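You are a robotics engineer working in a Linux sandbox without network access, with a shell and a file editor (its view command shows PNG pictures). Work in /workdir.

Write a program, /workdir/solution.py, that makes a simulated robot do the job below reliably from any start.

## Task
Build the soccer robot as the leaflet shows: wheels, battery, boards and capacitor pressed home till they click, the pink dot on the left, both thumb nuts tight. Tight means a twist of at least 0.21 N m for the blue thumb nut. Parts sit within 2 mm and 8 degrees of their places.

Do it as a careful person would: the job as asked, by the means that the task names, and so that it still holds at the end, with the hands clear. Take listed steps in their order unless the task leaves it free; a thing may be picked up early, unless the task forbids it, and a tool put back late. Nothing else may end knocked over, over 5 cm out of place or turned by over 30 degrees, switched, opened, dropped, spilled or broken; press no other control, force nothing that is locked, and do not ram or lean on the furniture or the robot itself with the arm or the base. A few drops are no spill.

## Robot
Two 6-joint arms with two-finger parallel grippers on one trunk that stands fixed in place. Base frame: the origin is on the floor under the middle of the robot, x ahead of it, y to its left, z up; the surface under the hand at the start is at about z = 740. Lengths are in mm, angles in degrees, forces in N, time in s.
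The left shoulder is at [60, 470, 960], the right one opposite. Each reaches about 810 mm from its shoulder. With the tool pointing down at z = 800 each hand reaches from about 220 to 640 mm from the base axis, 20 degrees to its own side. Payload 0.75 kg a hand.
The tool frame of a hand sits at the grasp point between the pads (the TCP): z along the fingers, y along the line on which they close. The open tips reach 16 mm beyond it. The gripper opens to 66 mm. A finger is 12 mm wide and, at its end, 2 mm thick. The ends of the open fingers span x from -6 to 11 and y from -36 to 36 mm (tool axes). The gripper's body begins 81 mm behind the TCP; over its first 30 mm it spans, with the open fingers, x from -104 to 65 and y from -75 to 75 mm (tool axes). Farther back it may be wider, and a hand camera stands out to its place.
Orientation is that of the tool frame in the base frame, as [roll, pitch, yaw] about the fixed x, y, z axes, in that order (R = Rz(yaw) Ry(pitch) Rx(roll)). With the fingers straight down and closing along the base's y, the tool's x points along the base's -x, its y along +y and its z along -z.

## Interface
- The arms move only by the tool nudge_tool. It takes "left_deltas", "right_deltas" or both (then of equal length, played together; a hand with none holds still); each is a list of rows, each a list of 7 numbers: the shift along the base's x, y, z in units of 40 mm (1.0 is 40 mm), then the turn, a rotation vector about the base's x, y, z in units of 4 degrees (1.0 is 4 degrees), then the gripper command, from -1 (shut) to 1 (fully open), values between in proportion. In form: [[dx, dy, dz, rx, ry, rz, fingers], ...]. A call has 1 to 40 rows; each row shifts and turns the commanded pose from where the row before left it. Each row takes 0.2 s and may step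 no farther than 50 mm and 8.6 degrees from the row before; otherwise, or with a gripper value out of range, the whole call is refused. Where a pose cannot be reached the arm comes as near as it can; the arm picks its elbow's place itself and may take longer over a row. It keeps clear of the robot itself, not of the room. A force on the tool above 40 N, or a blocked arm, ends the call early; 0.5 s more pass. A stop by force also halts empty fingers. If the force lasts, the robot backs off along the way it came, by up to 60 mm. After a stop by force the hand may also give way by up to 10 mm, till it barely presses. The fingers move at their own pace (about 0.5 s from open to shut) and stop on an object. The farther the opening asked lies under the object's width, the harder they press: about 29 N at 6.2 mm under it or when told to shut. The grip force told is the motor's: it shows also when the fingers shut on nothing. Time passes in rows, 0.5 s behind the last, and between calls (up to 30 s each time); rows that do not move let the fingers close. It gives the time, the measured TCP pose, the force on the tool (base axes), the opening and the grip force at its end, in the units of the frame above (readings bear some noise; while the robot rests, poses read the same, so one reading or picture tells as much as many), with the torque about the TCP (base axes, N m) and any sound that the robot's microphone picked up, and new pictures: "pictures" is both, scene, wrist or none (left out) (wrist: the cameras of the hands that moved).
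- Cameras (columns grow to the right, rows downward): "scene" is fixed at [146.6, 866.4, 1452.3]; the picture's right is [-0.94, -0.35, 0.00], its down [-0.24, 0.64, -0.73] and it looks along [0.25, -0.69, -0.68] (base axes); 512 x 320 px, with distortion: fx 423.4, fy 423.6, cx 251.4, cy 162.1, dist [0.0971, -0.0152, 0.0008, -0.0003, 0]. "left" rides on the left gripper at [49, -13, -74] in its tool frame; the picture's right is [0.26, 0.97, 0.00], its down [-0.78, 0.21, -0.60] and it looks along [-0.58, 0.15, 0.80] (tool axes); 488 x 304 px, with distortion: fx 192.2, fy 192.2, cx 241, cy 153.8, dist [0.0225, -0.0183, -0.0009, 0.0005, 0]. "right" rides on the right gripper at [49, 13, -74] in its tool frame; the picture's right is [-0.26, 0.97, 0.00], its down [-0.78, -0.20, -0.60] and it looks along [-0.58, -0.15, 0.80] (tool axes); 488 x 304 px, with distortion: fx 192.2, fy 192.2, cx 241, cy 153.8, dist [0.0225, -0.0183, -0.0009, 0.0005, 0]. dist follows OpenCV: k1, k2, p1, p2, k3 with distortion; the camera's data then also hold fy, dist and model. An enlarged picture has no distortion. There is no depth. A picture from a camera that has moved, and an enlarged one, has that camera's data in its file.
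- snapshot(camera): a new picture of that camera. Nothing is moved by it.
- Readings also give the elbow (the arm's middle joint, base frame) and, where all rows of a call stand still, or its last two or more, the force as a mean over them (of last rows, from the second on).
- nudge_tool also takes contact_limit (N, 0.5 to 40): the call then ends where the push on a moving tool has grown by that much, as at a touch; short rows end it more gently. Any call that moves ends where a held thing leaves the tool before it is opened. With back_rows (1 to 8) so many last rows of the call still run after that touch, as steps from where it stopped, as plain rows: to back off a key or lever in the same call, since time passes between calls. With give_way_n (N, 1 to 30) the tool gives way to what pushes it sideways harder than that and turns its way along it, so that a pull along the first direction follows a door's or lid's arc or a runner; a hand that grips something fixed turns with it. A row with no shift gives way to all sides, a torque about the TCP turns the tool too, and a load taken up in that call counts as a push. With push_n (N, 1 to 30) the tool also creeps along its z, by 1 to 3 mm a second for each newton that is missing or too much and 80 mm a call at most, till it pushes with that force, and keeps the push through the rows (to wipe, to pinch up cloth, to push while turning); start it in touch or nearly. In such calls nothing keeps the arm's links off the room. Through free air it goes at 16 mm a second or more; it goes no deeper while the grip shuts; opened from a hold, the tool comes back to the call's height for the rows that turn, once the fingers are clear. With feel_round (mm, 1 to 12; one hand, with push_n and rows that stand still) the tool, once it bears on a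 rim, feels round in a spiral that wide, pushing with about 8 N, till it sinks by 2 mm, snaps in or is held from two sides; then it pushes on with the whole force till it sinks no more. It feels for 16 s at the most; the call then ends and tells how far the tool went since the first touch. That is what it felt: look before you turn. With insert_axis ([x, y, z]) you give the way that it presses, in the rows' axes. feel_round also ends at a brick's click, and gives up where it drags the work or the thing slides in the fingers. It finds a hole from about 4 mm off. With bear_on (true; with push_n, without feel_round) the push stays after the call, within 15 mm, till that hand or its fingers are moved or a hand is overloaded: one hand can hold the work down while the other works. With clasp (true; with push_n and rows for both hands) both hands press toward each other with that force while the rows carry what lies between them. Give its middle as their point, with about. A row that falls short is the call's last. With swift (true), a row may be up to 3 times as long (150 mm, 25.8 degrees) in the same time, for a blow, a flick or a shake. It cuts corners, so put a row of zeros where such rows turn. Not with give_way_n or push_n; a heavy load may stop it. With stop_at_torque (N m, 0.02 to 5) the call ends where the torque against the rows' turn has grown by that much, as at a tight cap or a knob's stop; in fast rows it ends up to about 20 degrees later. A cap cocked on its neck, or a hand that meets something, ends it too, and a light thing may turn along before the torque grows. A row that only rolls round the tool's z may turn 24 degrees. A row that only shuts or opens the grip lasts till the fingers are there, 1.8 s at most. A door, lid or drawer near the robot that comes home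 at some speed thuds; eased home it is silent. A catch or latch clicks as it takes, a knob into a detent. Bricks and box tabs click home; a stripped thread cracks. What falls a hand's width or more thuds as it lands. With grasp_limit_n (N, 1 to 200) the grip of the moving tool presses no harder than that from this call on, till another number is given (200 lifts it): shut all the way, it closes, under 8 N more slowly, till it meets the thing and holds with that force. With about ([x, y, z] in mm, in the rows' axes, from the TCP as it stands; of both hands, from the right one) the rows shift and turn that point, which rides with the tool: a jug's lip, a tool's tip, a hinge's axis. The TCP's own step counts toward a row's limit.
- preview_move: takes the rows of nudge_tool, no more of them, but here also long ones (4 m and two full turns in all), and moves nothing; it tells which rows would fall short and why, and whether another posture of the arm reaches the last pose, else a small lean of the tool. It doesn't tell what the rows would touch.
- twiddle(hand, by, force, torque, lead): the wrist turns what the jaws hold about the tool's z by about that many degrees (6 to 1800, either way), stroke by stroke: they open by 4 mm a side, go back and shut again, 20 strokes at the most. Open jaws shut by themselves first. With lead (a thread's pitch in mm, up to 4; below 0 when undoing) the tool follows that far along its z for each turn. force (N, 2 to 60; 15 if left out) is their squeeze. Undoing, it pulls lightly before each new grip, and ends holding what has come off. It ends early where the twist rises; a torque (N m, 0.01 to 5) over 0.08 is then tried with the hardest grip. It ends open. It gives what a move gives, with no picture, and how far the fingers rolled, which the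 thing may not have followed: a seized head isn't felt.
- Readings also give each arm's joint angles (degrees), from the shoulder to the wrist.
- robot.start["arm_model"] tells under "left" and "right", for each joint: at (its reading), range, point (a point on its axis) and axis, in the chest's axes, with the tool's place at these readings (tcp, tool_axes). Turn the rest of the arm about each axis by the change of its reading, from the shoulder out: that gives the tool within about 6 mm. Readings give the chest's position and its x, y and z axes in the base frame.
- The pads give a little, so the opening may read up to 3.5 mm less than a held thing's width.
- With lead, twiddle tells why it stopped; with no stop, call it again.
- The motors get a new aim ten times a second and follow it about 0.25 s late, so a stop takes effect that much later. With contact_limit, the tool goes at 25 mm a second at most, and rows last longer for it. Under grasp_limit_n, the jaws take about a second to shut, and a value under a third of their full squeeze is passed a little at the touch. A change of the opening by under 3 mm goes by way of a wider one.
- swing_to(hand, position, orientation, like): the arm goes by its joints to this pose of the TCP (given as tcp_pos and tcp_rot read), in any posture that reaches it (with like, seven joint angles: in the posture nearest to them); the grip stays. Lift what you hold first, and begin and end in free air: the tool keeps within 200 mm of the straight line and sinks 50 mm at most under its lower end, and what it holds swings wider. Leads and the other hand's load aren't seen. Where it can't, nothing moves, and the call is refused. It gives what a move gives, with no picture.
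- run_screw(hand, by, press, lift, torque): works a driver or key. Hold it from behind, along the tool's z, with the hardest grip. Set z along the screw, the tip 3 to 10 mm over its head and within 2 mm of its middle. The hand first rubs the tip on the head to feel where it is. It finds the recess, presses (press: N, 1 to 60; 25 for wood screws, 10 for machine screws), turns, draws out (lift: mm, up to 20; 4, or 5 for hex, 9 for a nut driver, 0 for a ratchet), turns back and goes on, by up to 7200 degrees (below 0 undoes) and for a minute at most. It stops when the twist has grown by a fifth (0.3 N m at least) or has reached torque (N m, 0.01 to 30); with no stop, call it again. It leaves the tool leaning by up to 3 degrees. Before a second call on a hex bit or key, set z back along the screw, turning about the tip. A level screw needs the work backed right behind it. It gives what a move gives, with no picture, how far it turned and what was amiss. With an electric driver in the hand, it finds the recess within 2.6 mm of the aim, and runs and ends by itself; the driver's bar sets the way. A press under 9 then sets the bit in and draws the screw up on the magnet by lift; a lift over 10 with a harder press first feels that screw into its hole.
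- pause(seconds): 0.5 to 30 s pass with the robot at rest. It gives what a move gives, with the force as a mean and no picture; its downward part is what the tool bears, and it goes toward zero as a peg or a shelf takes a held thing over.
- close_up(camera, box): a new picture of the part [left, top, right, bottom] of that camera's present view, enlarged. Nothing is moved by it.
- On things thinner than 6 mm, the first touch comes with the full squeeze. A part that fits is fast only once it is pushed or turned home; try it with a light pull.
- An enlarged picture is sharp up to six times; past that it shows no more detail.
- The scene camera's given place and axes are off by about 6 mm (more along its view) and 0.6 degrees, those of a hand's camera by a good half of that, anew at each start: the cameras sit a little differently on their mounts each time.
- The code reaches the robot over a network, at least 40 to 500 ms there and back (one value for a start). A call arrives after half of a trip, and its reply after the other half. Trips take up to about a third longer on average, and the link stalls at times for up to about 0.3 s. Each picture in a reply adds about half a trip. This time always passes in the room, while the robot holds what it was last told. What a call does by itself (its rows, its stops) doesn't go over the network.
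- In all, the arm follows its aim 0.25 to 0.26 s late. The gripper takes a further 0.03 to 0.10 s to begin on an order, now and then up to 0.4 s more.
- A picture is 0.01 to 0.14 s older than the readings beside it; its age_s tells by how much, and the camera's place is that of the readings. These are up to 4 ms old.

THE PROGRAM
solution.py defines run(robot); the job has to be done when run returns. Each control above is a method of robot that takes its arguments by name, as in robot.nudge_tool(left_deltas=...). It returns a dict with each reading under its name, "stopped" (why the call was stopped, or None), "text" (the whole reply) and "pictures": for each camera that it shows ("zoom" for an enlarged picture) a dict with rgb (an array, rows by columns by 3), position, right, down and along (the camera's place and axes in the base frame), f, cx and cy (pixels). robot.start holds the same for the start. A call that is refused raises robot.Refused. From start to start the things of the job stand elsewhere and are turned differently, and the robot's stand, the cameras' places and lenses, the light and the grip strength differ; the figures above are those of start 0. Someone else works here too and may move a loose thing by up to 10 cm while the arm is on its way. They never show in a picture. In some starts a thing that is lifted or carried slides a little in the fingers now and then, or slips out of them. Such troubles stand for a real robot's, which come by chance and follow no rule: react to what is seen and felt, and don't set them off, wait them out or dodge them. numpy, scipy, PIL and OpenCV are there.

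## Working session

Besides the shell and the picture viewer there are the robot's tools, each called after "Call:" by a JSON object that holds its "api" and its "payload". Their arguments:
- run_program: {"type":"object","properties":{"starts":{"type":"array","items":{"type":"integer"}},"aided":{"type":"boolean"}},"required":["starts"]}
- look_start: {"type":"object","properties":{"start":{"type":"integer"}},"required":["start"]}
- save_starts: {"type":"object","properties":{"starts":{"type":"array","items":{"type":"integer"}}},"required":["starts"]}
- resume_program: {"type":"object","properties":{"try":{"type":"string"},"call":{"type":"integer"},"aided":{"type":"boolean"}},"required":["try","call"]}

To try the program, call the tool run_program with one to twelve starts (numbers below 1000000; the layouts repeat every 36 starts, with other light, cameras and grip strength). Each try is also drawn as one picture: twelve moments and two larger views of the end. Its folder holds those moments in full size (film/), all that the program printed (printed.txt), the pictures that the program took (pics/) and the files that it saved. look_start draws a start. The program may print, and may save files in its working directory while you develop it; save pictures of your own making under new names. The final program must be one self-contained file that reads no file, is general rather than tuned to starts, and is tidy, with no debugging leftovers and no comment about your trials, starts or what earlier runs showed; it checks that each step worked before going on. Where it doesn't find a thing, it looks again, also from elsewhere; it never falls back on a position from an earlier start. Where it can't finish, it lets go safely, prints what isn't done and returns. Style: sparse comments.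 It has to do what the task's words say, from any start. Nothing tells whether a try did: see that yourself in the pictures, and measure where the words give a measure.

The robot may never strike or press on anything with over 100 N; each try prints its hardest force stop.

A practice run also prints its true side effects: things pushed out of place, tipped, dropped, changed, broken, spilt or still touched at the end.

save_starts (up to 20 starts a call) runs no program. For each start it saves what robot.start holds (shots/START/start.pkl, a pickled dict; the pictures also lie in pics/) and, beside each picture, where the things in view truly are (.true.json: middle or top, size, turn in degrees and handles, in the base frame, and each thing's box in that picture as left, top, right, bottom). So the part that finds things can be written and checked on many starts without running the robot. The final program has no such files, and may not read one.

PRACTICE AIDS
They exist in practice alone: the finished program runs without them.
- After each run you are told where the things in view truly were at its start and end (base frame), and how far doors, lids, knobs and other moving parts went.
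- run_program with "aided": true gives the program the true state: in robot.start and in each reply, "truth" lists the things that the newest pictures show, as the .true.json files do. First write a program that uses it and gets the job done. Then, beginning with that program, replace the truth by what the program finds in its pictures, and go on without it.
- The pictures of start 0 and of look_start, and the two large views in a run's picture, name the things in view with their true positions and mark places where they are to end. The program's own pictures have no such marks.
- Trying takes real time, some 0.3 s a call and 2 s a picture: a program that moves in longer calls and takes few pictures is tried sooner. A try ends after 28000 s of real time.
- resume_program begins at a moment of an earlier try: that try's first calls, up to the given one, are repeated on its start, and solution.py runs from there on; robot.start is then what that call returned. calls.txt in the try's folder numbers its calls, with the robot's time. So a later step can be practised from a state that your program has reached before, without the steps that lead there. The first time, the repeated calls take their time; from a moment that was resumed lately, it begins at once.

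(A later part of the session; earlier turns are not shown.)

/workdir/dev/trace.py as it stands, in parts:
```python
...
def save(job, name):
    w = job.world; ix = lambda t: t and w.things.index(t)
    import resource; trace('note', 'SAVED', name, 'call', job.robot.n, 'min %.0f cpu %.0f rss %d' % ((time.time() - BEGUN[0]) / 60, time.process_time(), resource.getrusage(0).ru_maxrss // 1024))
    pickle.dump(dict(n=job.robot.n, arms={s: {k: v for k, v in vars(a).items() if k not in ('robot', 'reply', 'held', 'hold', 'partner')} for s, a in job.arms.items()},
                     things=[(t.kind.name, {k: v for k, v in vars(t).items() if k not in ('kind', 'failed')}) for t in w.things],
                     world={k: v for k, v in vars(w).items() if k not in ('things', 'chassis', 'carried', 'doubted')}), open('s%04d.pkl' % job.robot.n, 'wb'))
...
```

Call:
{"api": "run_program", "payload": {"starts": [301,305,309,312,316,320,323,327,331,334]}}

```text
start 301: the program ran to its end; ended at 3171 s after 1510 calls; force stops 0; side effects: none; picture: runs/048_start301/film.png
truly, at the start (base frame, mm): gear motor middle [306.0, 195.0, 774.0], turned -44.0 degrees; gear motor middle [386.0, 513.0, 774.0], turned -142.0 degrees; gear motor middle [624.0, 460.0, 774.0], turned -77.0 degrees; gear motor middle [612.0, 114.0, 774.0], turned 17.0 degrees; kicker solenoid middle [514.0, 275.0, 752.0], turned -91.0 degrees; green circuit deck middle [533.0, -135.0, 766.0], turned -90.0 degrees; black marker bar middle [308.0, -162.0, 756.0], turned -87.0 degrees; white spacer middle [329.0, 114.0, 760.0], turned 175.0 degrees; white spacer middle [431.0, -31.0, 760.0], turned 0.0 degrees; yellow robot wheel middle [274.0, 267.0, 748.0], turned -176.0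 degrees; yellow robot wheel middle [355.0, 292.0, 748.0], turned -82.0 degrees; yellow robot wheel middle [325.0, 397.0, 748.0], turned -31.0 degrees; yellow robot wheel middle [559.0, 444.0, 748.0], turned 15.0 degrees; orange battery middle [538.0, -351.0, 753.0], turned -166.0 degrees; red driver board middle [394.0, -103.0, 768.0], turned -90.0 degrees; blue control board middle [394.0, -179.0, 768.0], turned -90.0 degrees
truly, at the end (base frame, mm): gear motor middle [415.0, 143.0, 789.0], turned 33.0 degrees; gear motor middle [496.0, 134.0, 789.0], turned -46.0 degrees; gear motor middle [494.0, 44.0, 789.0], turned 44.0 degrees; kicker solenoid middle [396.0, 92.0, 786.0], turned -92.0 degrees; green circuit deck middle [458.0, 89.0, 811.0], turned -92.0 degrees; black marker bar middle [455.0, 89.0, 849.0], turned -92.0 degrees; white spacer middle [457.0, 155.0, 825.0], turned 171.0 degrees; white spacer middle [453.0, 24.0, 825.0], turned -24.0 degrees; yellow robot wheel middle [394.0, 16.0, 789.0], turned -37.0 degrees; yellow robot wheel middle [399.0, 167.0, 789.0], turned -147.0 degrees; yellow robot wheel middle [514.0, 23.0, 789.0], turned 44.0 degrees; yellow robot wheel middle [517.0, 154.0, 789.0], turned -46.0 degrees; orange battery middle [455.0, 86.0, 818.0], turned -92.0 degrees; red driver board middle [500.0, 113.0, 829.0], turned -92.0 degrees; blue control board middle [498.0, 59.0, 829.0], turned -91.0 degrees; black capacitor middle [407.0, 117.0, 828.0], turned -93.0 degrees
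The soccer robot is built.

start 305: the program ran to its end; ended at 2866 s after 1475 calls; force stops 0; side effects: none; picture: runs/048_start305/film.png
truly, at the start (base frame, mm): gear motor middle [566.0, 233.0, 774.0], turned -140.0 degrees; gear motor middle [375.0, -32.0, 774.0], turned 48.0 degrees; gear motor middle [615.0, 114.0, 774.0], turned -170.0 degrees; gear motor middle [337.0, 25.0, 774.0], turned -165.0 degrees; kicker solenoid middle [641.0, -114.0, 752.0], turned -14.0 degrees; green circuit deck middle [583.0, -285.0, 766.0], turned -90.0 degrees; black marker bar middle [360.0, -315.0, 756.0], turned -86.0 degrees; white spacer middle [316.0, 105.0, 760.0], turned 64.0 degrees; white spacer middle [400.0, -178.0, 760.0], turned 167.0 degrees; yellow robot wheel middle [416.0, 115.0, 748.0], turned -116.0 degrees; yellow robot wheel middle [364.0, 261.0, 748.0], turned 86.0 degrees; yellow robot wheel middle [386.0, 384.0, 748.0], turned -90.0 degrees; yellow robot wheel middle [598.0, 413.0, 748.0], turned -99.0 degrees; orange battery middle [569.0, -482.0, 753.0], turned 130.0 degrees; red driver board middle [444.0, -253.0, 768.0], turned -90.0 degrees; blue control board middle [444.0, -329.0, 768.0], turned -90.0 degrees
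truly, at the end (base frame, mm): gear motor middle [547.0, -16.0, 789.0], turned -47.0 degrees; gear motor middle [462.0, -111.0, 788.0], turned 143.0 degrees; gear motor middle [544.0, -106.0, 789.0], turned -137.0 degrees; gear motor middle [465.0, -6.0, 788.0], turned 33.0 degrees; kicker solenoid middle [446.0, -58.0, 786.0], turned -92.0 degrees; green circuit deck middle [509.0, -60.0, 811.0], turned -92.0 degrees; black marker bar middle [506.0, -60.0, 849.0], turned -92.0 degrees; white spacer middle [507.0, 6.0, 825.0], turned -73.0 degrees; white spacer middle [504.0, -125.0, 825.0], turned -34.0 degrees; yellow robot wheel middle [449.0, 18.0, 788.0], turned 33.0 degrees; yellow robot wheel middle [445.0, -134.0, 788.0], turned -37.0 degrees; yellow robot wheel middle [568.0, 4.0, 789.0], turned -47.0 degrees; yellow robot wheel middle [564.0, -127.0, 789.0], turned 43.0 degrees; orange battery middle [506.0, -62.0, 818.0], turned -92.0 degrees; red driver board middle [550.0, -35.0, 829.0], turned -92.0 degrees; blue control board middle [549.0, -89.0, 829.0], turned -92.0 degrees
The soccer robot is built.

start 309: the program ran to its end; ended at 2863 s after 1329 calls; force stops 0; side effects: none; picture: runs/048_start309/film.png
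truly, at the start (base frame, mm): gear motor middle [417.0, 430.0, 774.0], turned -135.0 degrees; gear motor middle [361.0, 135.0, 774.0], turned 88.0 degrees; gear motor middle [539.0, 276.0, 774.0], turned -134.0 degrees; gear motor middle [335.0, -104.0, 774.0], turned -37.0 degrees; kicker solenoid middle [609.0, 62.0, 752.0], turned -43.0 degrees; green circuit deck middle [567.0, -259.0, 765.0], turned -175.0 degrees; black marker bar middle [315.0, -265.0, 756.0], turned -90.0 degrees; white spacer middle [578.0, 180.0, 760.0], turned 77.0 degrees; white spacer middle [394.0, -128.0, 760.0], turned 11.0 degrees; yellow robot wheel middle [296.0, 148.0, 748.0], turned -115.0 degrees; yellow robot wheel middle [324.0, 258.0, 748.0], turned -96.0 degrees; yellow robot wheel middle [309.0, 449.0, 748.0], turned -124.0 degrees; yellow robot wheel middle [555.0, 372.0, 748.0], turned -39.0 degrees; orange battery middle [452.0, -516.0, 753.0], turned 113.0 degrees; red driver board middle [394.0, -203.0, 768.0], turned -90.0 degrees; blue control board middle [394.0, -279.0, 768.0], turned -90.0 degrees
truly, at the end (base frame, mm): gear motor middle [497.0, 34.0, 789.0], turned 134.0 degrees; gear motor middle [415.0, 44.0, 788.0], turned 33.0 degrees; gear motor middle [494.0, -55.0, 788.0], turned 44.0 degrees; kicker solenoid middle [396.0, -8.0, 786.0], turned -92.0 degrees; green circuit deck middle [458.0, -10.0, 811.0], turned -92.0 degrees; black marker bar middle [456.0, -10.0, 849.0], turned -92.0 degrees; white spacer middle [457.0, 56.0, 825.0], turned 121.0 degrees; white spacer middle [453.0, -76.0, 825.0], turned 101.0 degrees; yellow robot wheel middle [395.0, -84.0, 789.0], turned 144.0 degrees; yellow robot wheel middle [518.0, 54.0, 789.0],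 turned -47.0 degrees; yellow robot wheel middle [514.0, -77.0, 788.0], turned 43.0 degrees; yellow robot wheel middle [400.0, 68.0, 788.0], turned 33.0 degrees; orange battery middle [455.0, -13.0, 818.0], turned -92.0 degrees; red driver board middle [500.0, 14.0, 829.0], turned -92.0 degrees; blue control board middle [498.0, -40.0, 829.0], turned -92.0 degrees; blue thumb nut middle [453.0, -76.0, 860.0], turned 55.0 degrees
The soccer robot is built.

start 312: the program ran to its end; ended at 2588 s after 1486 calls; force stops 0; side effects: none; picture: runs/048_start312/film.png
truly, at the start (base frame, mm): gear motor middle [274.0, 316.0, 774.0], turned 107.0 degrees; gear motor middle [284.0, 382.0, 774.0], turned -34.0 degrees; gear motor middle [282.0, 105.0, 774.0], turned -2.0 degrees; gear motor middle [276.0, -138.0, 774.0], turned -74.0 degrees; kicker solenoid middle [582.0, 224.0, 752.0], turned -110.0 degrees; green circuit deck middle [511.0, -283.0, 766.0], turned -7.0 degrees; black marker bar middle [315.0, -315.0, 756.0], turned -90.0 degrees; white spacer middle [281.0, -16.0, 760.0], turned -78.0 degrees; white spacer middle [349.0, -12.0, 760.0], turned 131.0 degrees; yellow robot wheel middle [340.0, 110.0, 748.0], turned -90.0 degrees; yellow robot wheel middle [307.0, 211.0, 748.0], turned 179.0 degrees; yellow robot wheel middle [354.0, 335.0, 748.0], turned -96.0 degrees; yellow robot wheel middle [617.0, 390.0, 748.0], turned -169.0 degrees; orange battery middle [591.0, -469.0, 753.0], turned -179.0 degrees; red driver board middle [394.0, -253.0, 768.0], turned -90.0 degrees; blue control board middle [394.0, -329.0, 768.0], turned -90.0 degrees
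truly, at the end (base frame, mm): gear motor middle [496.0, -16.0, 789.0], turned -47.0 degrees; gear motor middle [494.0, -107.0, 789.0], turned -137.0 degrees; gear motor middle [415.0, -7.0, 788.0], turned -147.0 degrees; kicker solenoid middle [396.0, -59.0, 786.0], turned -92.0 degrees; green circuit deck middle [458.0, -61.0, 811.0], turned -92.0 degrees; black marker bar middle [455.0, -61.0, 849.0], turned -92.0 degrees; white spacer middle [457.0, 5.0, 825.0], turned 169.0 degrees; white spacer middle [453.0, -126.0, 825.0], turned 120.0 degrees; yellow robot wheel middle [399.0, 17.0, 788.0], turned -147.0 degrees; yellow robot wheel middle [514.0, -128.0, 789.0], turned 43.0 degrees; yellow robot wheel middle [394.0, -135.0, 789.0], turned -37.0 degrees; yellow robot wheel middle [518.0, 4.0, 789.0], turned 133.0 degrees; orange battery middle [456.0, -63.0, 818.0], turned -92.0 degrees; red driver board middle [500.0, -36.0, 829.0], turned -92.0 degrees; blue control board middle [498.0, -90.0, 829.0], turned -91.0 degrees; black capacitor middle [409.0, -33.0, 828.0], turned -92.0 degrees
The soccer robot is built.

start 316: the program ran to its end; ended at 2868 s after 1336 calls; force stops 0; side effects: none; picture: runs/048_start316/film.png
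truly, at the start (base frame, mm): gear motor middle [281.0, 137.0, 774.0], turned 101.0 degrees; gear motor middle [333.0, 120.0, 774.0], turned 87.0 degrees; gear motor middle [503.0, 167.0, 774.0], turned 83.0 degrees; gear motor middle [535.0, 364.0, 774.0], turned 45.0 degrees; kicker solenoid middle [596.0, -41.0, 752.0], turned 58.0 degrees; green circuit deck middle [533.0, -185.0, 766.0], turned -90.0 degrees; black marker bar middle [301.0, -213.0, 756.0], turned -92.0 degrees; white spacer middle [333.0, -66.0, 760.0], turned 22.0 degrees; white spacer middle [338.0, -408.0, 760.0], turned -22.0 degrees; yellow robot wheel middle [310.0, 213.0, 748.0], turned -71.0 degrees; yellow robot wheel middle [314.0, 309.0, 748.0], turned -27.0 degrees; yellow robot wheel middle [334.0, 399.0, 748.0], turned -99.0 degrees; yellow robot wheel middle [528.0, 459.0, 748.0], turned -18.0 degrees; orange battery middle [540.0, -335.0, 753.0], turned 106.0 degrees; red driver board middle [394.0, -153.0, 768.0], turned -90.0 degrees; blue control board middle [394.0, -229.0, 768.0], turned -90.0 degrees
truly, at the end (base frame, mm): gear motor middle [496.0, 83.0, 789.0], turned -47.0 degrees; gear motor middle [412.0, -11.0, 789.0], turned -37.0 degrees; gear motor middle [494.0, -7.0, 789.0], turned 44.0 degrees; kicker solenoid middle [396.0, 41.0, 786.0], turned -92.0 degrees; green circuit deck middle [458.0, 39.0, 811.0], turned -92.0 degrees; black marker bar middle [456.0, 40.0, 849.0], turned -92.0 degrees; white spacer middle [457.0, 105.0, 825.0], turned -12.0 degrees; white spacer middle [454.0, -26.0, 825.0], turned 93.0 degrees; yellow robot wheel middle [517.0, 103.0, 789.0], turned -47.0 degrees; yellow robot wheel middle [514.0, -28.0, 789.0], turned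 44.0 degrees; yellow robot wheel middle [395.0, -35.0, 789.0], turned -37.0 degrees; yellow robot wheel middle [399.0, 117.0, 788.0], turned 33.0 degrees; orange battery middle [455.0, 37.0, 818.0], turned -92.0 degrees; red driver board middle [500.0, 64.0, 829.0], turned -91.0 degrees; blue control board middle [498.0, 10.0, 829.0], turned -92.0 degrees; black capacitor middle [407.0, 67.0, 828.0], turned -91.0 degrees
The soccer robot is built.

start 320: the program ran to its end; ended at 1740 s after 676 calls; force stops 0; side effects: none; picture: runs/048_start320/film.png
truly, at the start (base frame, mm): gear motor middle [376.0, 318.0, 774.0], turned -56.0 degrees; gear motor middle [376.0, 203.0, 774.0], turned -137.0 degrees; gear motor middle [683.0, 140.0, 774.0], turned -7.0 degrees; gear motor middle [676.0, 236.0, 774.0], turned 173.0 degrees; kicker solenoid middle [363.0, 86.0, 752.0], turned 96.0 degrees; green circuit deck middle [633.0, -235.0, 766.0], turned -90.0 degrees; black marker bar middle [415.0, -265.0, 756.0], turned -90.0 degrees; white spacer middle [436.0, -83.0, 760.0], turned -121.0 degrees; white spacer middle [343.0, -333.0, 760.0], turned -64.0 degrees; yellow robot wheel middle [459.0, 146.0, 748.0], turned -75.0 degrees; yellow robot wheel middle [447.0, 286.0, 748.0], turned -91.0 degrees; yellow robot wheel middle [464.0, 385.0, 748.0], turned 108.0 degrees; yellow robot wheel middle [663.0, 332.0, 748.0], turned -52.0 degrees; orange battery middle [637.0, -388.0, 753.0], turned -144.0 degrees; red driver board middle [494.0, -203.0, 768.0], turned -90.0 degrees; blue control board middle [494.0, -279.0, 768.0], turned -90.0 degrees
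truly, at the end (base frame, mm): gear motor middle [513.0, 41.0, 788.0], turned 36.0 degrees; gear motor middle [514.0, -63.0, 788.0], turned -35.0 degrees; gear motor middle [595.0, 36.0, 788.0], turned 135.0 degrees; gear motor middle [595.0, -56.0, 788.0], turned -135.0 degrees; kicker solenoid middle [496.0, -11.0, 786.0], turned -90.0 degrees; green circuit deck middle [558.0, -10.0, 811.0], turned -90.0 degrees; black marker bar middle [415.0, -265.0, 756.0], turned -90.0 degrees; white spacer middle [436.0, -83.0, 760.0], turned -121.0 degrees; white spacer middle [343.0, -333.0, 760.0], turned -64.0 degrees; yellow robot wheel middle [496.0, 65.0, 788.0], turned 36.0 degrees; yellow robot wheel middle [497.0, -87.0, 788.0], turned 145.0 degrees; yellow robot wheel middle [615.0, -76.0, 788.0], turned 45.0 degrees; yellow robot wheel middle [615.0, 56.0, 788.0], turned -45.0 degrees; orange battery middle [637.0, -388.0, 753.0], turned -144.0 degrees; red driver board middle [494.0, -203.0, 768.0], turned -90.0 degrees; blue control board middle [494.0, -279.0, 768.0], turned -90.0 degrees
Stopped: there is no way to fit the battery
Not done: fit the battery, fit the capacitor, fit the blue, fit the red, fit the spacer, fit the spacer, fit the bar, fit the nut, fit the nut, tighten the nut, tighten the nut

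start 323: the program ran to its end; ended at 2443 s after 1376 calls; force stops 0; side effects: none; picture: runs/048_start323/film.png
truly, at the start (base frame, mm): gear motor middle [535.0, 84.0, 774.0], turned 4.0 degrees; gear motor middle [665.0, 198.0, 774.0], turned 18.0 degrees; gear motor middle [606.0, -33.0, 774.0], turned 28.0 degrees; gear motor middle [276.0, 257.0, 774.0], turned 162.0 degrees; kicker solenoid middle [412.0, 394.0, 752.0], turned -122.0 degrees; green circuit deck middle [517.0, -385.0, 764.0], turned 55.0 degrees; black marker bar middle [302.0, -365.0, 756.0], turned -91.0 degrees; white spacer middle [273.0, 202.0, 760.0], turned -122.0 degrees; white spacer middle [601.0, -115.0, 760.0], turned 144.0 degrees; yellow robot wheel middle [286.0, 35.0, 748.0], turned -86.0 degrees; yellow robot wheel middle [336.0, 142.0, 748.0], turned 14.0 degrees; yellow robot wheel middle [369.0, 281.0, 748.0], turned 173.0 degrees; yellow robot wheel middle [684.0, 271.0, 748.0], turned 124.0 degrees; orange battery middle [543.0, -571.0, 753.0], turned -3.0 degrees; red driver board middle [394.0, -303.0, 768.0], turned -90.0 degrees; blue control board middle [394.0, -379.0, 768.0], turned -90.0 degrees
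truly, at the end (base frame, mm): gear motor middle [494.0, -156.0, 789.0], turned 43.0 degrees; gear motor middle [412.0, -160.0, 788.0], turned -37.0 degrees; gear motor middle [496.0, -66.0, 789.0], turned -47.0 degrees; gear motor middle [415.0, -56.0, 788.0], turned 33.0 degrees; kicker solenoid middle [396.0, -108.0, 786.0], turned -92.0 degrees; green circuit deck middle [459.0, -109.0, 811.0], turned -92.0 degrees; black marker bar middle [456.0, -109.0, 849.0], turned -92.0 degrees; white spacer middle [458.0, -44.0, 825.0], turned -7.0 degrees; white spacer middle [453.0, -175.0, 825.0], turned 28.0 degrees; yellow robot wheel middle [514.0, -177.0, 789.0], turned -137.0 degrees; yellow robot wheel middle [400.0, -32.0, 788.0], turned -147.0 degrees; yellow robot wheel middle [394.0, -183.0, 788.0], turned 143.0 degrees; yellow robot wheel middle [517.0, -46.0, 789.0], turned -47.0 degrees; red driver board middle [500.0, -84.0, 829.0], turned -92.0 degrees; blue control board middle [499.0, -138.0, 829.0], turned -92.0 degrees; black capacitor middle [408.0, -82.0, 828.0], turned -91.0 degrees
The soccer robot is built.

start 327: the program ran to its end; ended at 4022 s after 1835 calls; force stops 2, the hardest at 40 N; side effects: none; picture: runs/048_start327/film.png
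truly, at the start (base frame, mm): gear motor middle [319.0, 413.0, 774.0], turned -17.0 degrees; gear motor middle [296.0, 338.0, 774.0], turned 38.0 degrees; gear motor middle [632.0, 25.0, 774.0], turned 142.0 degrees; gear motor middle [670.0, 337.0, 774.0], turned 121.0 degrees; kicker solenoid middle [568.0, 257.0, 752.0], turned -9.0 degrees; green circuit deck middle [575.0, -198.0, 766.0], turned 21.0 degrees; black marker bar middle [357.0, -212.0, 756.0], turned -92.0 degrees; white spacer middle [612.0, 194.0, 760.0], turned 29.0 degrees; white spacer middle [310.0, 180.0, 760.0], turned -149.0 degrees; yellow robot wheel middle [390.0, 211.0, 748.0], turned -56.0 degrees; yellow robot wheel middle [392.0, 327.0, 748.0], turned -1.0 degrees; yellow robot wheel middle [405.0, 439.0, 748.0], turned -124.0 degrees; yellow robot wheel middle [613.0, 418.0, 748.0], turned -112.0 degrees; orange battery middle [588.0, -419.0, 753.0], turned 34.0 degrees; red driver board middle [444.0, -153.0, 768.0], turned -90.0 degrees; blue control board middle [444.0, -229.0, 768.0], turned -90.0 degrees
truly, at the end (base frame, mm): gear motor middle [465.0, 93.0, 789.0], turned -146.0 degrees; gear motor middle [462.0, -12.0, 789.0], turned -37.0 degrees; gear motor middle [543.0, -7.0, 789.0], turned 43.0 degrees; kicker solenoid middle [446.0, 41.0, 786.0], turned -92.0 degrees; green circuit deck middle [507.0, 39.0, 811.0], turned -92.0 degrees; black marker bar middle [505.0, 39.0, 849.0], turned -92.0 degrees; white spacer middle [503.0, -27.0, 825.0], turned 16.0 degrees; white spacer middle [507.0, 105.0, 825.0], turned -75.0 degrees; yellow robot wheel middle [449.0, 117.0, 789.0], turned -146.0 degrees; yellow robot wheel middle [444.0, -35.0, 789.0], turned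 -37.0 degrees; yellow robot wheel middle [563.0, -28.0, 789.0], turned 46.0 degrees; yellow robot wheel middle [567.0, 103.0, 789.0], turned 133.0 degrees; red driver board middle [549.0, 64.0, 829.0], turned -91.0 degrees; blue control board middle [547.0, 10.0, 829.0], turned -92.0 degrees; black capacitor middle [456.0, 67.0, 828.0], turned -92.0 degrees; blue thumb nut middle [503.0, -26.0, 860.0], turned -5.0 degrees
The soccer robot is built.

start 331: the program ran to its end; ended at 3295 s after 1510 calls; force stops 0; side effects: none; picture: runs/048_start331/film.png
truly, at the start (base frame, mm): gear motor middle [320.0, 156.0, 774.0], turned -171.0 degrees; gear motor middle [547.0, 389.0, 752.0], turned 94.0 degrees; gear motor middle [705.0, 267.0, 774.0], turned -87.0 degrees; gear motor middle [592.0, 208.0, 774.0], turned -148.0 degrees; kicker solenoid middle [650.0, 105.0, 752.0], turned 56.0 degrees; green circuit deck middle [618.0, -177.0, 765.0], turned 176.0 degrees; black marker bar middle [365.0, -215.0, 756.0], turned -90.0 degrees; white spacer middle [576.0, 365.0, 760.0], turned -110.0 degrees; white spacer middle [354.0, 14.0, 760.0], turned 23.0 degrees; yellow robot wheel middle [404.0, 186.0, 748.0], turned -60.0 degrees; yellow robot wheel middle [371.0, 319.0, 748.0], turned 118.0 degrees; yellow robot wheel middle [406.0, 480.0, 748.0], turned 74.0 degrees; yellow robot wheel middle [592.0, 295.0, 748.0], turned 156.0 degrees; orange battery middle [566.0, -321.0, 753.0], turned 11.0 degrees; red driver board middle [444.0, -153.0, 768.0], turned -90.0 degrees; blue control board middle [444.0, -229.0, 768.0], turned -90.0 degrees
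truly, at the end (base frame, mm): gear motor middle [465.0, 93.0, 789.0], turned -147.0 degrees; gear motor middle [462.0, -11.0, 789.0], turned -37.0 degrees; gear motor middle [546.0, 84.0, 789.0], turned -46.0 degrees; gear motor middle [544.0, -6.0, 788.0], turned -136.0 degrees; kicker solenoid middle [446.0, 42.0, 786.0], turned -92.0 degrees; green circuit deck middle [508.0, 40.0, 811.0], turned -92.0 degrees; black marker bar middle [505.0, 40.0, 849.0], turned -92.0 degrees; white spacer middle [507.0, 106.0, 825.0], turned 141.0 degrees; white spacer middle [503.0, -25.0, 825.0], turned -69.0 degrees; yellow robot wheel middle [449.0, 118.0, 789.0], turned -147.0 degrees; yellow robot wheel middle [567.0, 104.0, 789.0], turned -46.0 degrees; yellow robot wheel middle [564.0, -27.0, 788.0], turned 44.0 degrees; yellow robot wheel middle [445.0, -34.0, 789.0], turned 143.0 degrees; red driver board middle [550.0, 65.0, 829.0], turned -92.0 degrees; blue control board middle [548.0, 11.0, 829.0], turned -92.0 degrees; black capacitor middle [457.0, 68.0, 828.0], turned -89.0 degrees
The soccer robot is built.

start 334: the program ran to its end; ended at 2714 s after 1444 calls; force stops 0; side effects: none; picture: runs/048_start334/film.png
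truly, at the start (base frame, mm): gear motor middle [309.0, 412.0, 774.0], turned 118.0 degrees; gear motor middle [687.0, 363.0, 774.0], turned 58.0 degrees; gear motor middle [628.0, -18.0, 774.0], turned 27.0 degrees; gear motor middle [484.0, 388.0, 774.0], turned 62.0 degrees; kicker solenoid middle [594.0, 139.0, 752.0], turned 61.0 degrees; green circuit deck middle [549.0, -206.0, 766.0], turned -93.0 degrees; black marker bar middle [315.0, -265.0, 756.0], turned -90.0 degrees; white spacer middle [492.0, 201.0, 760.0], turned -123.0 degrees; white spacer middle [513.0, 109.0, 760.0], turned -8.0 degrees; yellow robot wheel middle [318.0, 179.0, 748.0], turned 75.0 degrees; yellow robot wheel middle [308.0, 263.0, 748.0], turned 11.0 degrees; yellow robot wheel middle [304.0, 341.0, 748.0], turned -81.0 degrees; yellow robot wheel middle [584.0, 340.0, 748.0], turned -2.0 degrees; orange battery middle [615.0, -385.0, 753.0], turned 173.0 degrees; red driver board middle [394.0, -203.0, 768.0], turned -90.0 degrees; blue control board middle [394.0, -279.0, 768.0], turned -90.0 degrees
truly, at the end (base frame, mm): gear motor middle [496.0, 33.0, 789.0], turned -47.0 degrees; gear motor middle [412.0, -61.0, 789.0], turned -37.0 degrees; gear motor middle [494.0, -57.0, 789.0], turned 43.0 degrees; gear motor middle [415.0, 43.0, 789.0], turned -147.0 degrees; kicker solenoid middle [396.0, -9.0, 786.0], turned -92.0 degrees; green circuit deck middle [458.0, -11.0, 811.0], turned -91.0 degrees; black marker bar middle [455.0, -10.0, 849.0], turned -92.0 degrees; white spacer middle [457.0, 56.0, 825.0], turned -150.0 degrees; yellow robot wheel middle [395.0, -85.0, 789.0], turned -37.0 degrees; yellow robot wheel middle [514.0, -78.0, 789.0], turned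 -136.0 degrees; yellow robot wheel middle [517.0, 53.0, 789.0], turned -47.0 degrees; yellow robot wheel middle [399.0, 67.0, 789.0], turned -147.0 degrees; orange battery middle [455.0, -14.0, 818.0], turned -91.0 degrees; red driver board middle [499.0, 14.0, 829.0], turned -92.0 degrees; blue control board middle [498.0, -40.0, 829.0], turned -91.0 degrees; black capacitor middle [407.0, 17.0, 828.0], turned -89.0 degrees
The soccer robot is built.
```

```bash
cd /workdir; grep -n "PATIENCE" solution.py; cmp solution.py /tmp/clean.py && echo same; wc -l solution.py; grep -n "open(\|imwrite\|np.save\|pickle\|truth" solution.py | head; grep -n "#" solution.py | grep -i "start\b\|trial\|run [0-9]\|earlier\|debug" | head
```

```text
1802:PATIENCE = 7620
1851:        self.troubles, self.quit_at = (Trouble, robot.Refused, ValueError), time.monotonic() + PATIENCE
same
2751 solution.py
```

```bash
cd /workdir; ls runs/048_start301 runs/048_start301/film | head -40; python3 - <<'E'
from PIL import Image
import glob
ims=[]
for s in [301,305,309,312,316,320,323,327,331,334]:
    im=Image.open(f'runs/048_start{s}/film.png'); ims.append(im)
print(ims[0].size)
E
```

```text
runs/048_start301:
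calls.txt
film
film.png
pics
printed.txt
solution.py

runs/048_start301/film:
00_0s.png
01_61s.png
02_140s.png
03_259s.png
04_454s.png
05_705s.png
06_1082s.png
07_1348s.png
08_1669s.png
09_2057s.png
10_2670s.png
11_3171s.png
(1280, 1000)
```

View /workdir/runs/048_start301/film.png

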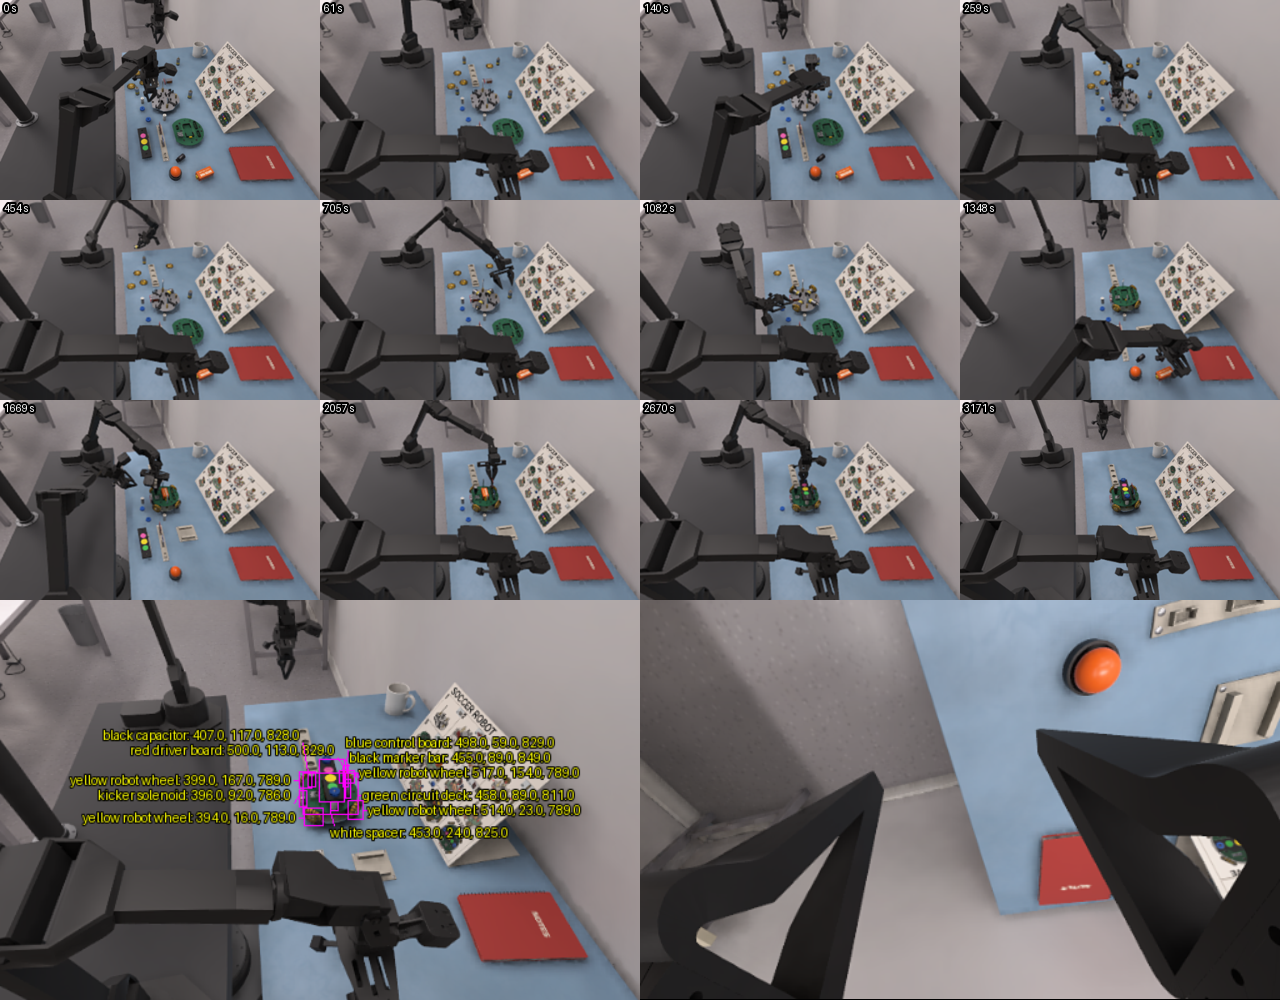

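```bash
cd /workdir; sed -i 's/^PATIENCE = 7620/PATIENCE = 26000/' solution.py; python3 -m py_compile solution.py && python3 -c "import solution; print('import ok', callable(solution.run))"; diff /tmp/clean.py solution.py
python3 - <<'E'
from PIL import Image, ImageDraw
import glob
S=[301,305,309,312,316,320,323,327,331,334]
W=Image.new('RGB',(5*360,2*360))
for i,s in enumerate(S):
    f=sorted(glob.glob(f'runs/048_start{s}/film/*.png'))[-1]
    im=Image.open(f).convert('RGB'); w,h=im.size
    c=im.crop((int(w*.36),int(h*.22),int(w*.36)+int(h*.56),int(h*.78))).resize((360,360),Image.LANCZOS)
    ImageDraw.Draw(c).text((5,5),str(s),fill=(255,255,0))
    W.paste(c,((i%5)*360,(i//5)*360))
W.save('/tmp/ends048.png')
E
for s in 301 305 309 312 316 320 323 327 331 334; do echo "$s: $(tail -n 2 runs/048_start$s/printed.txt | tr '\n' ' ' | cut -c1-220)"; done
```

```text
import ok True
1802c1802
< PATIENCE = 7620
---
> PATIENCE = 26000
301: The soccer robot is built. 
305: The soccer robot is built. 
309: The soccer robot is built. 
312: The soccer robot is built. 
316: The soccer robot is built. 
320: Stopped: there is no way to fit the battery Not done: fit the battery, fit the capacitor, fit the blue, fit the red, fit the spacer, fit the spacer, fit the bar, fit the nut, fit the nut, tighten the nut, tighten the nut
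323: The soccer robot is built. 
327: The soccer robot is built. 
331: The soccer robot is built. 
334: The soccer robot is built. 
```

View /tmp/ends048.png

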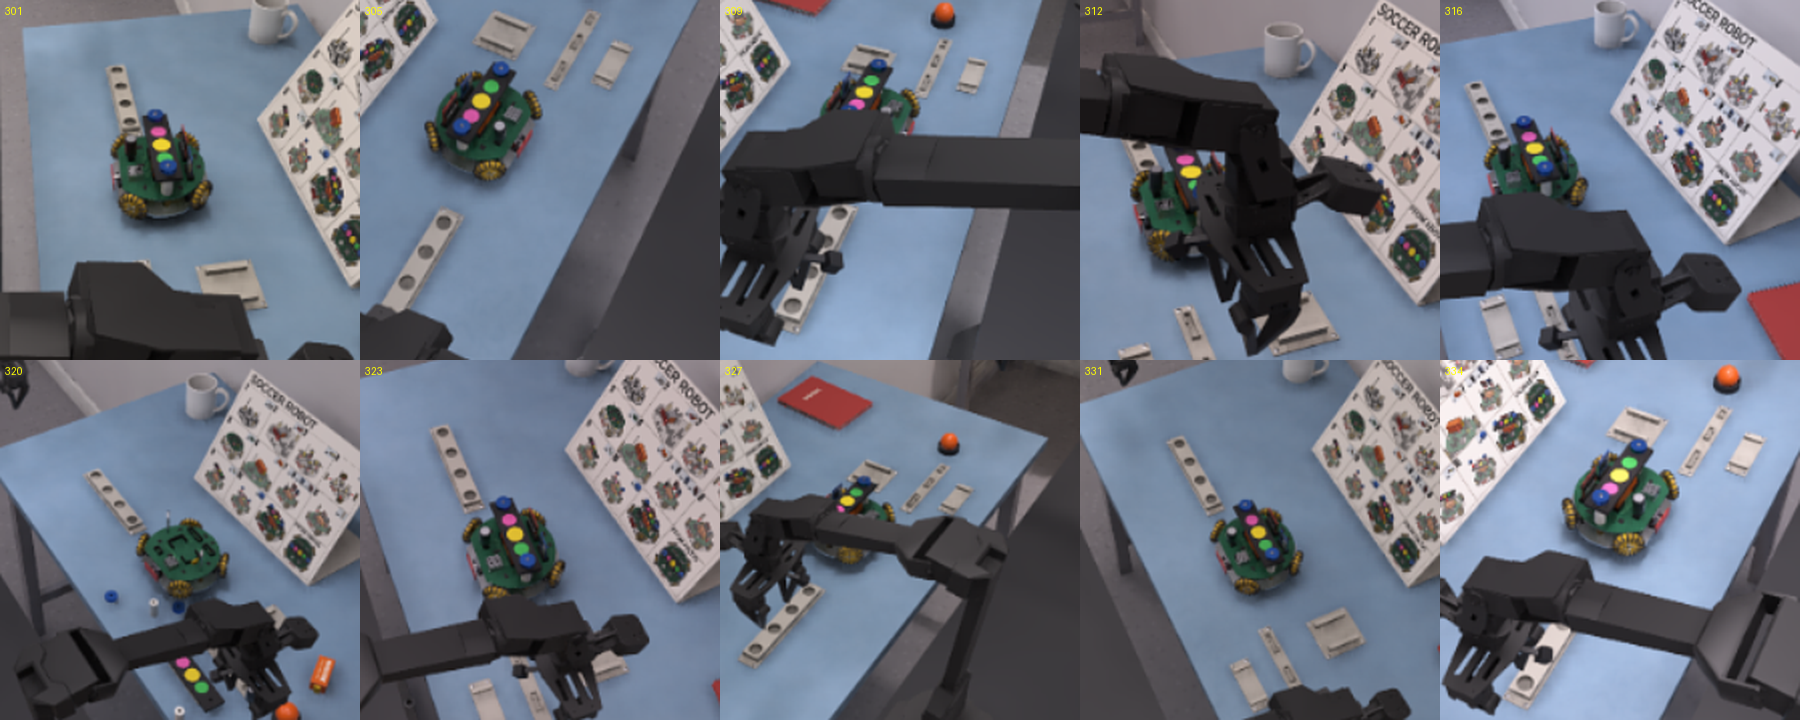

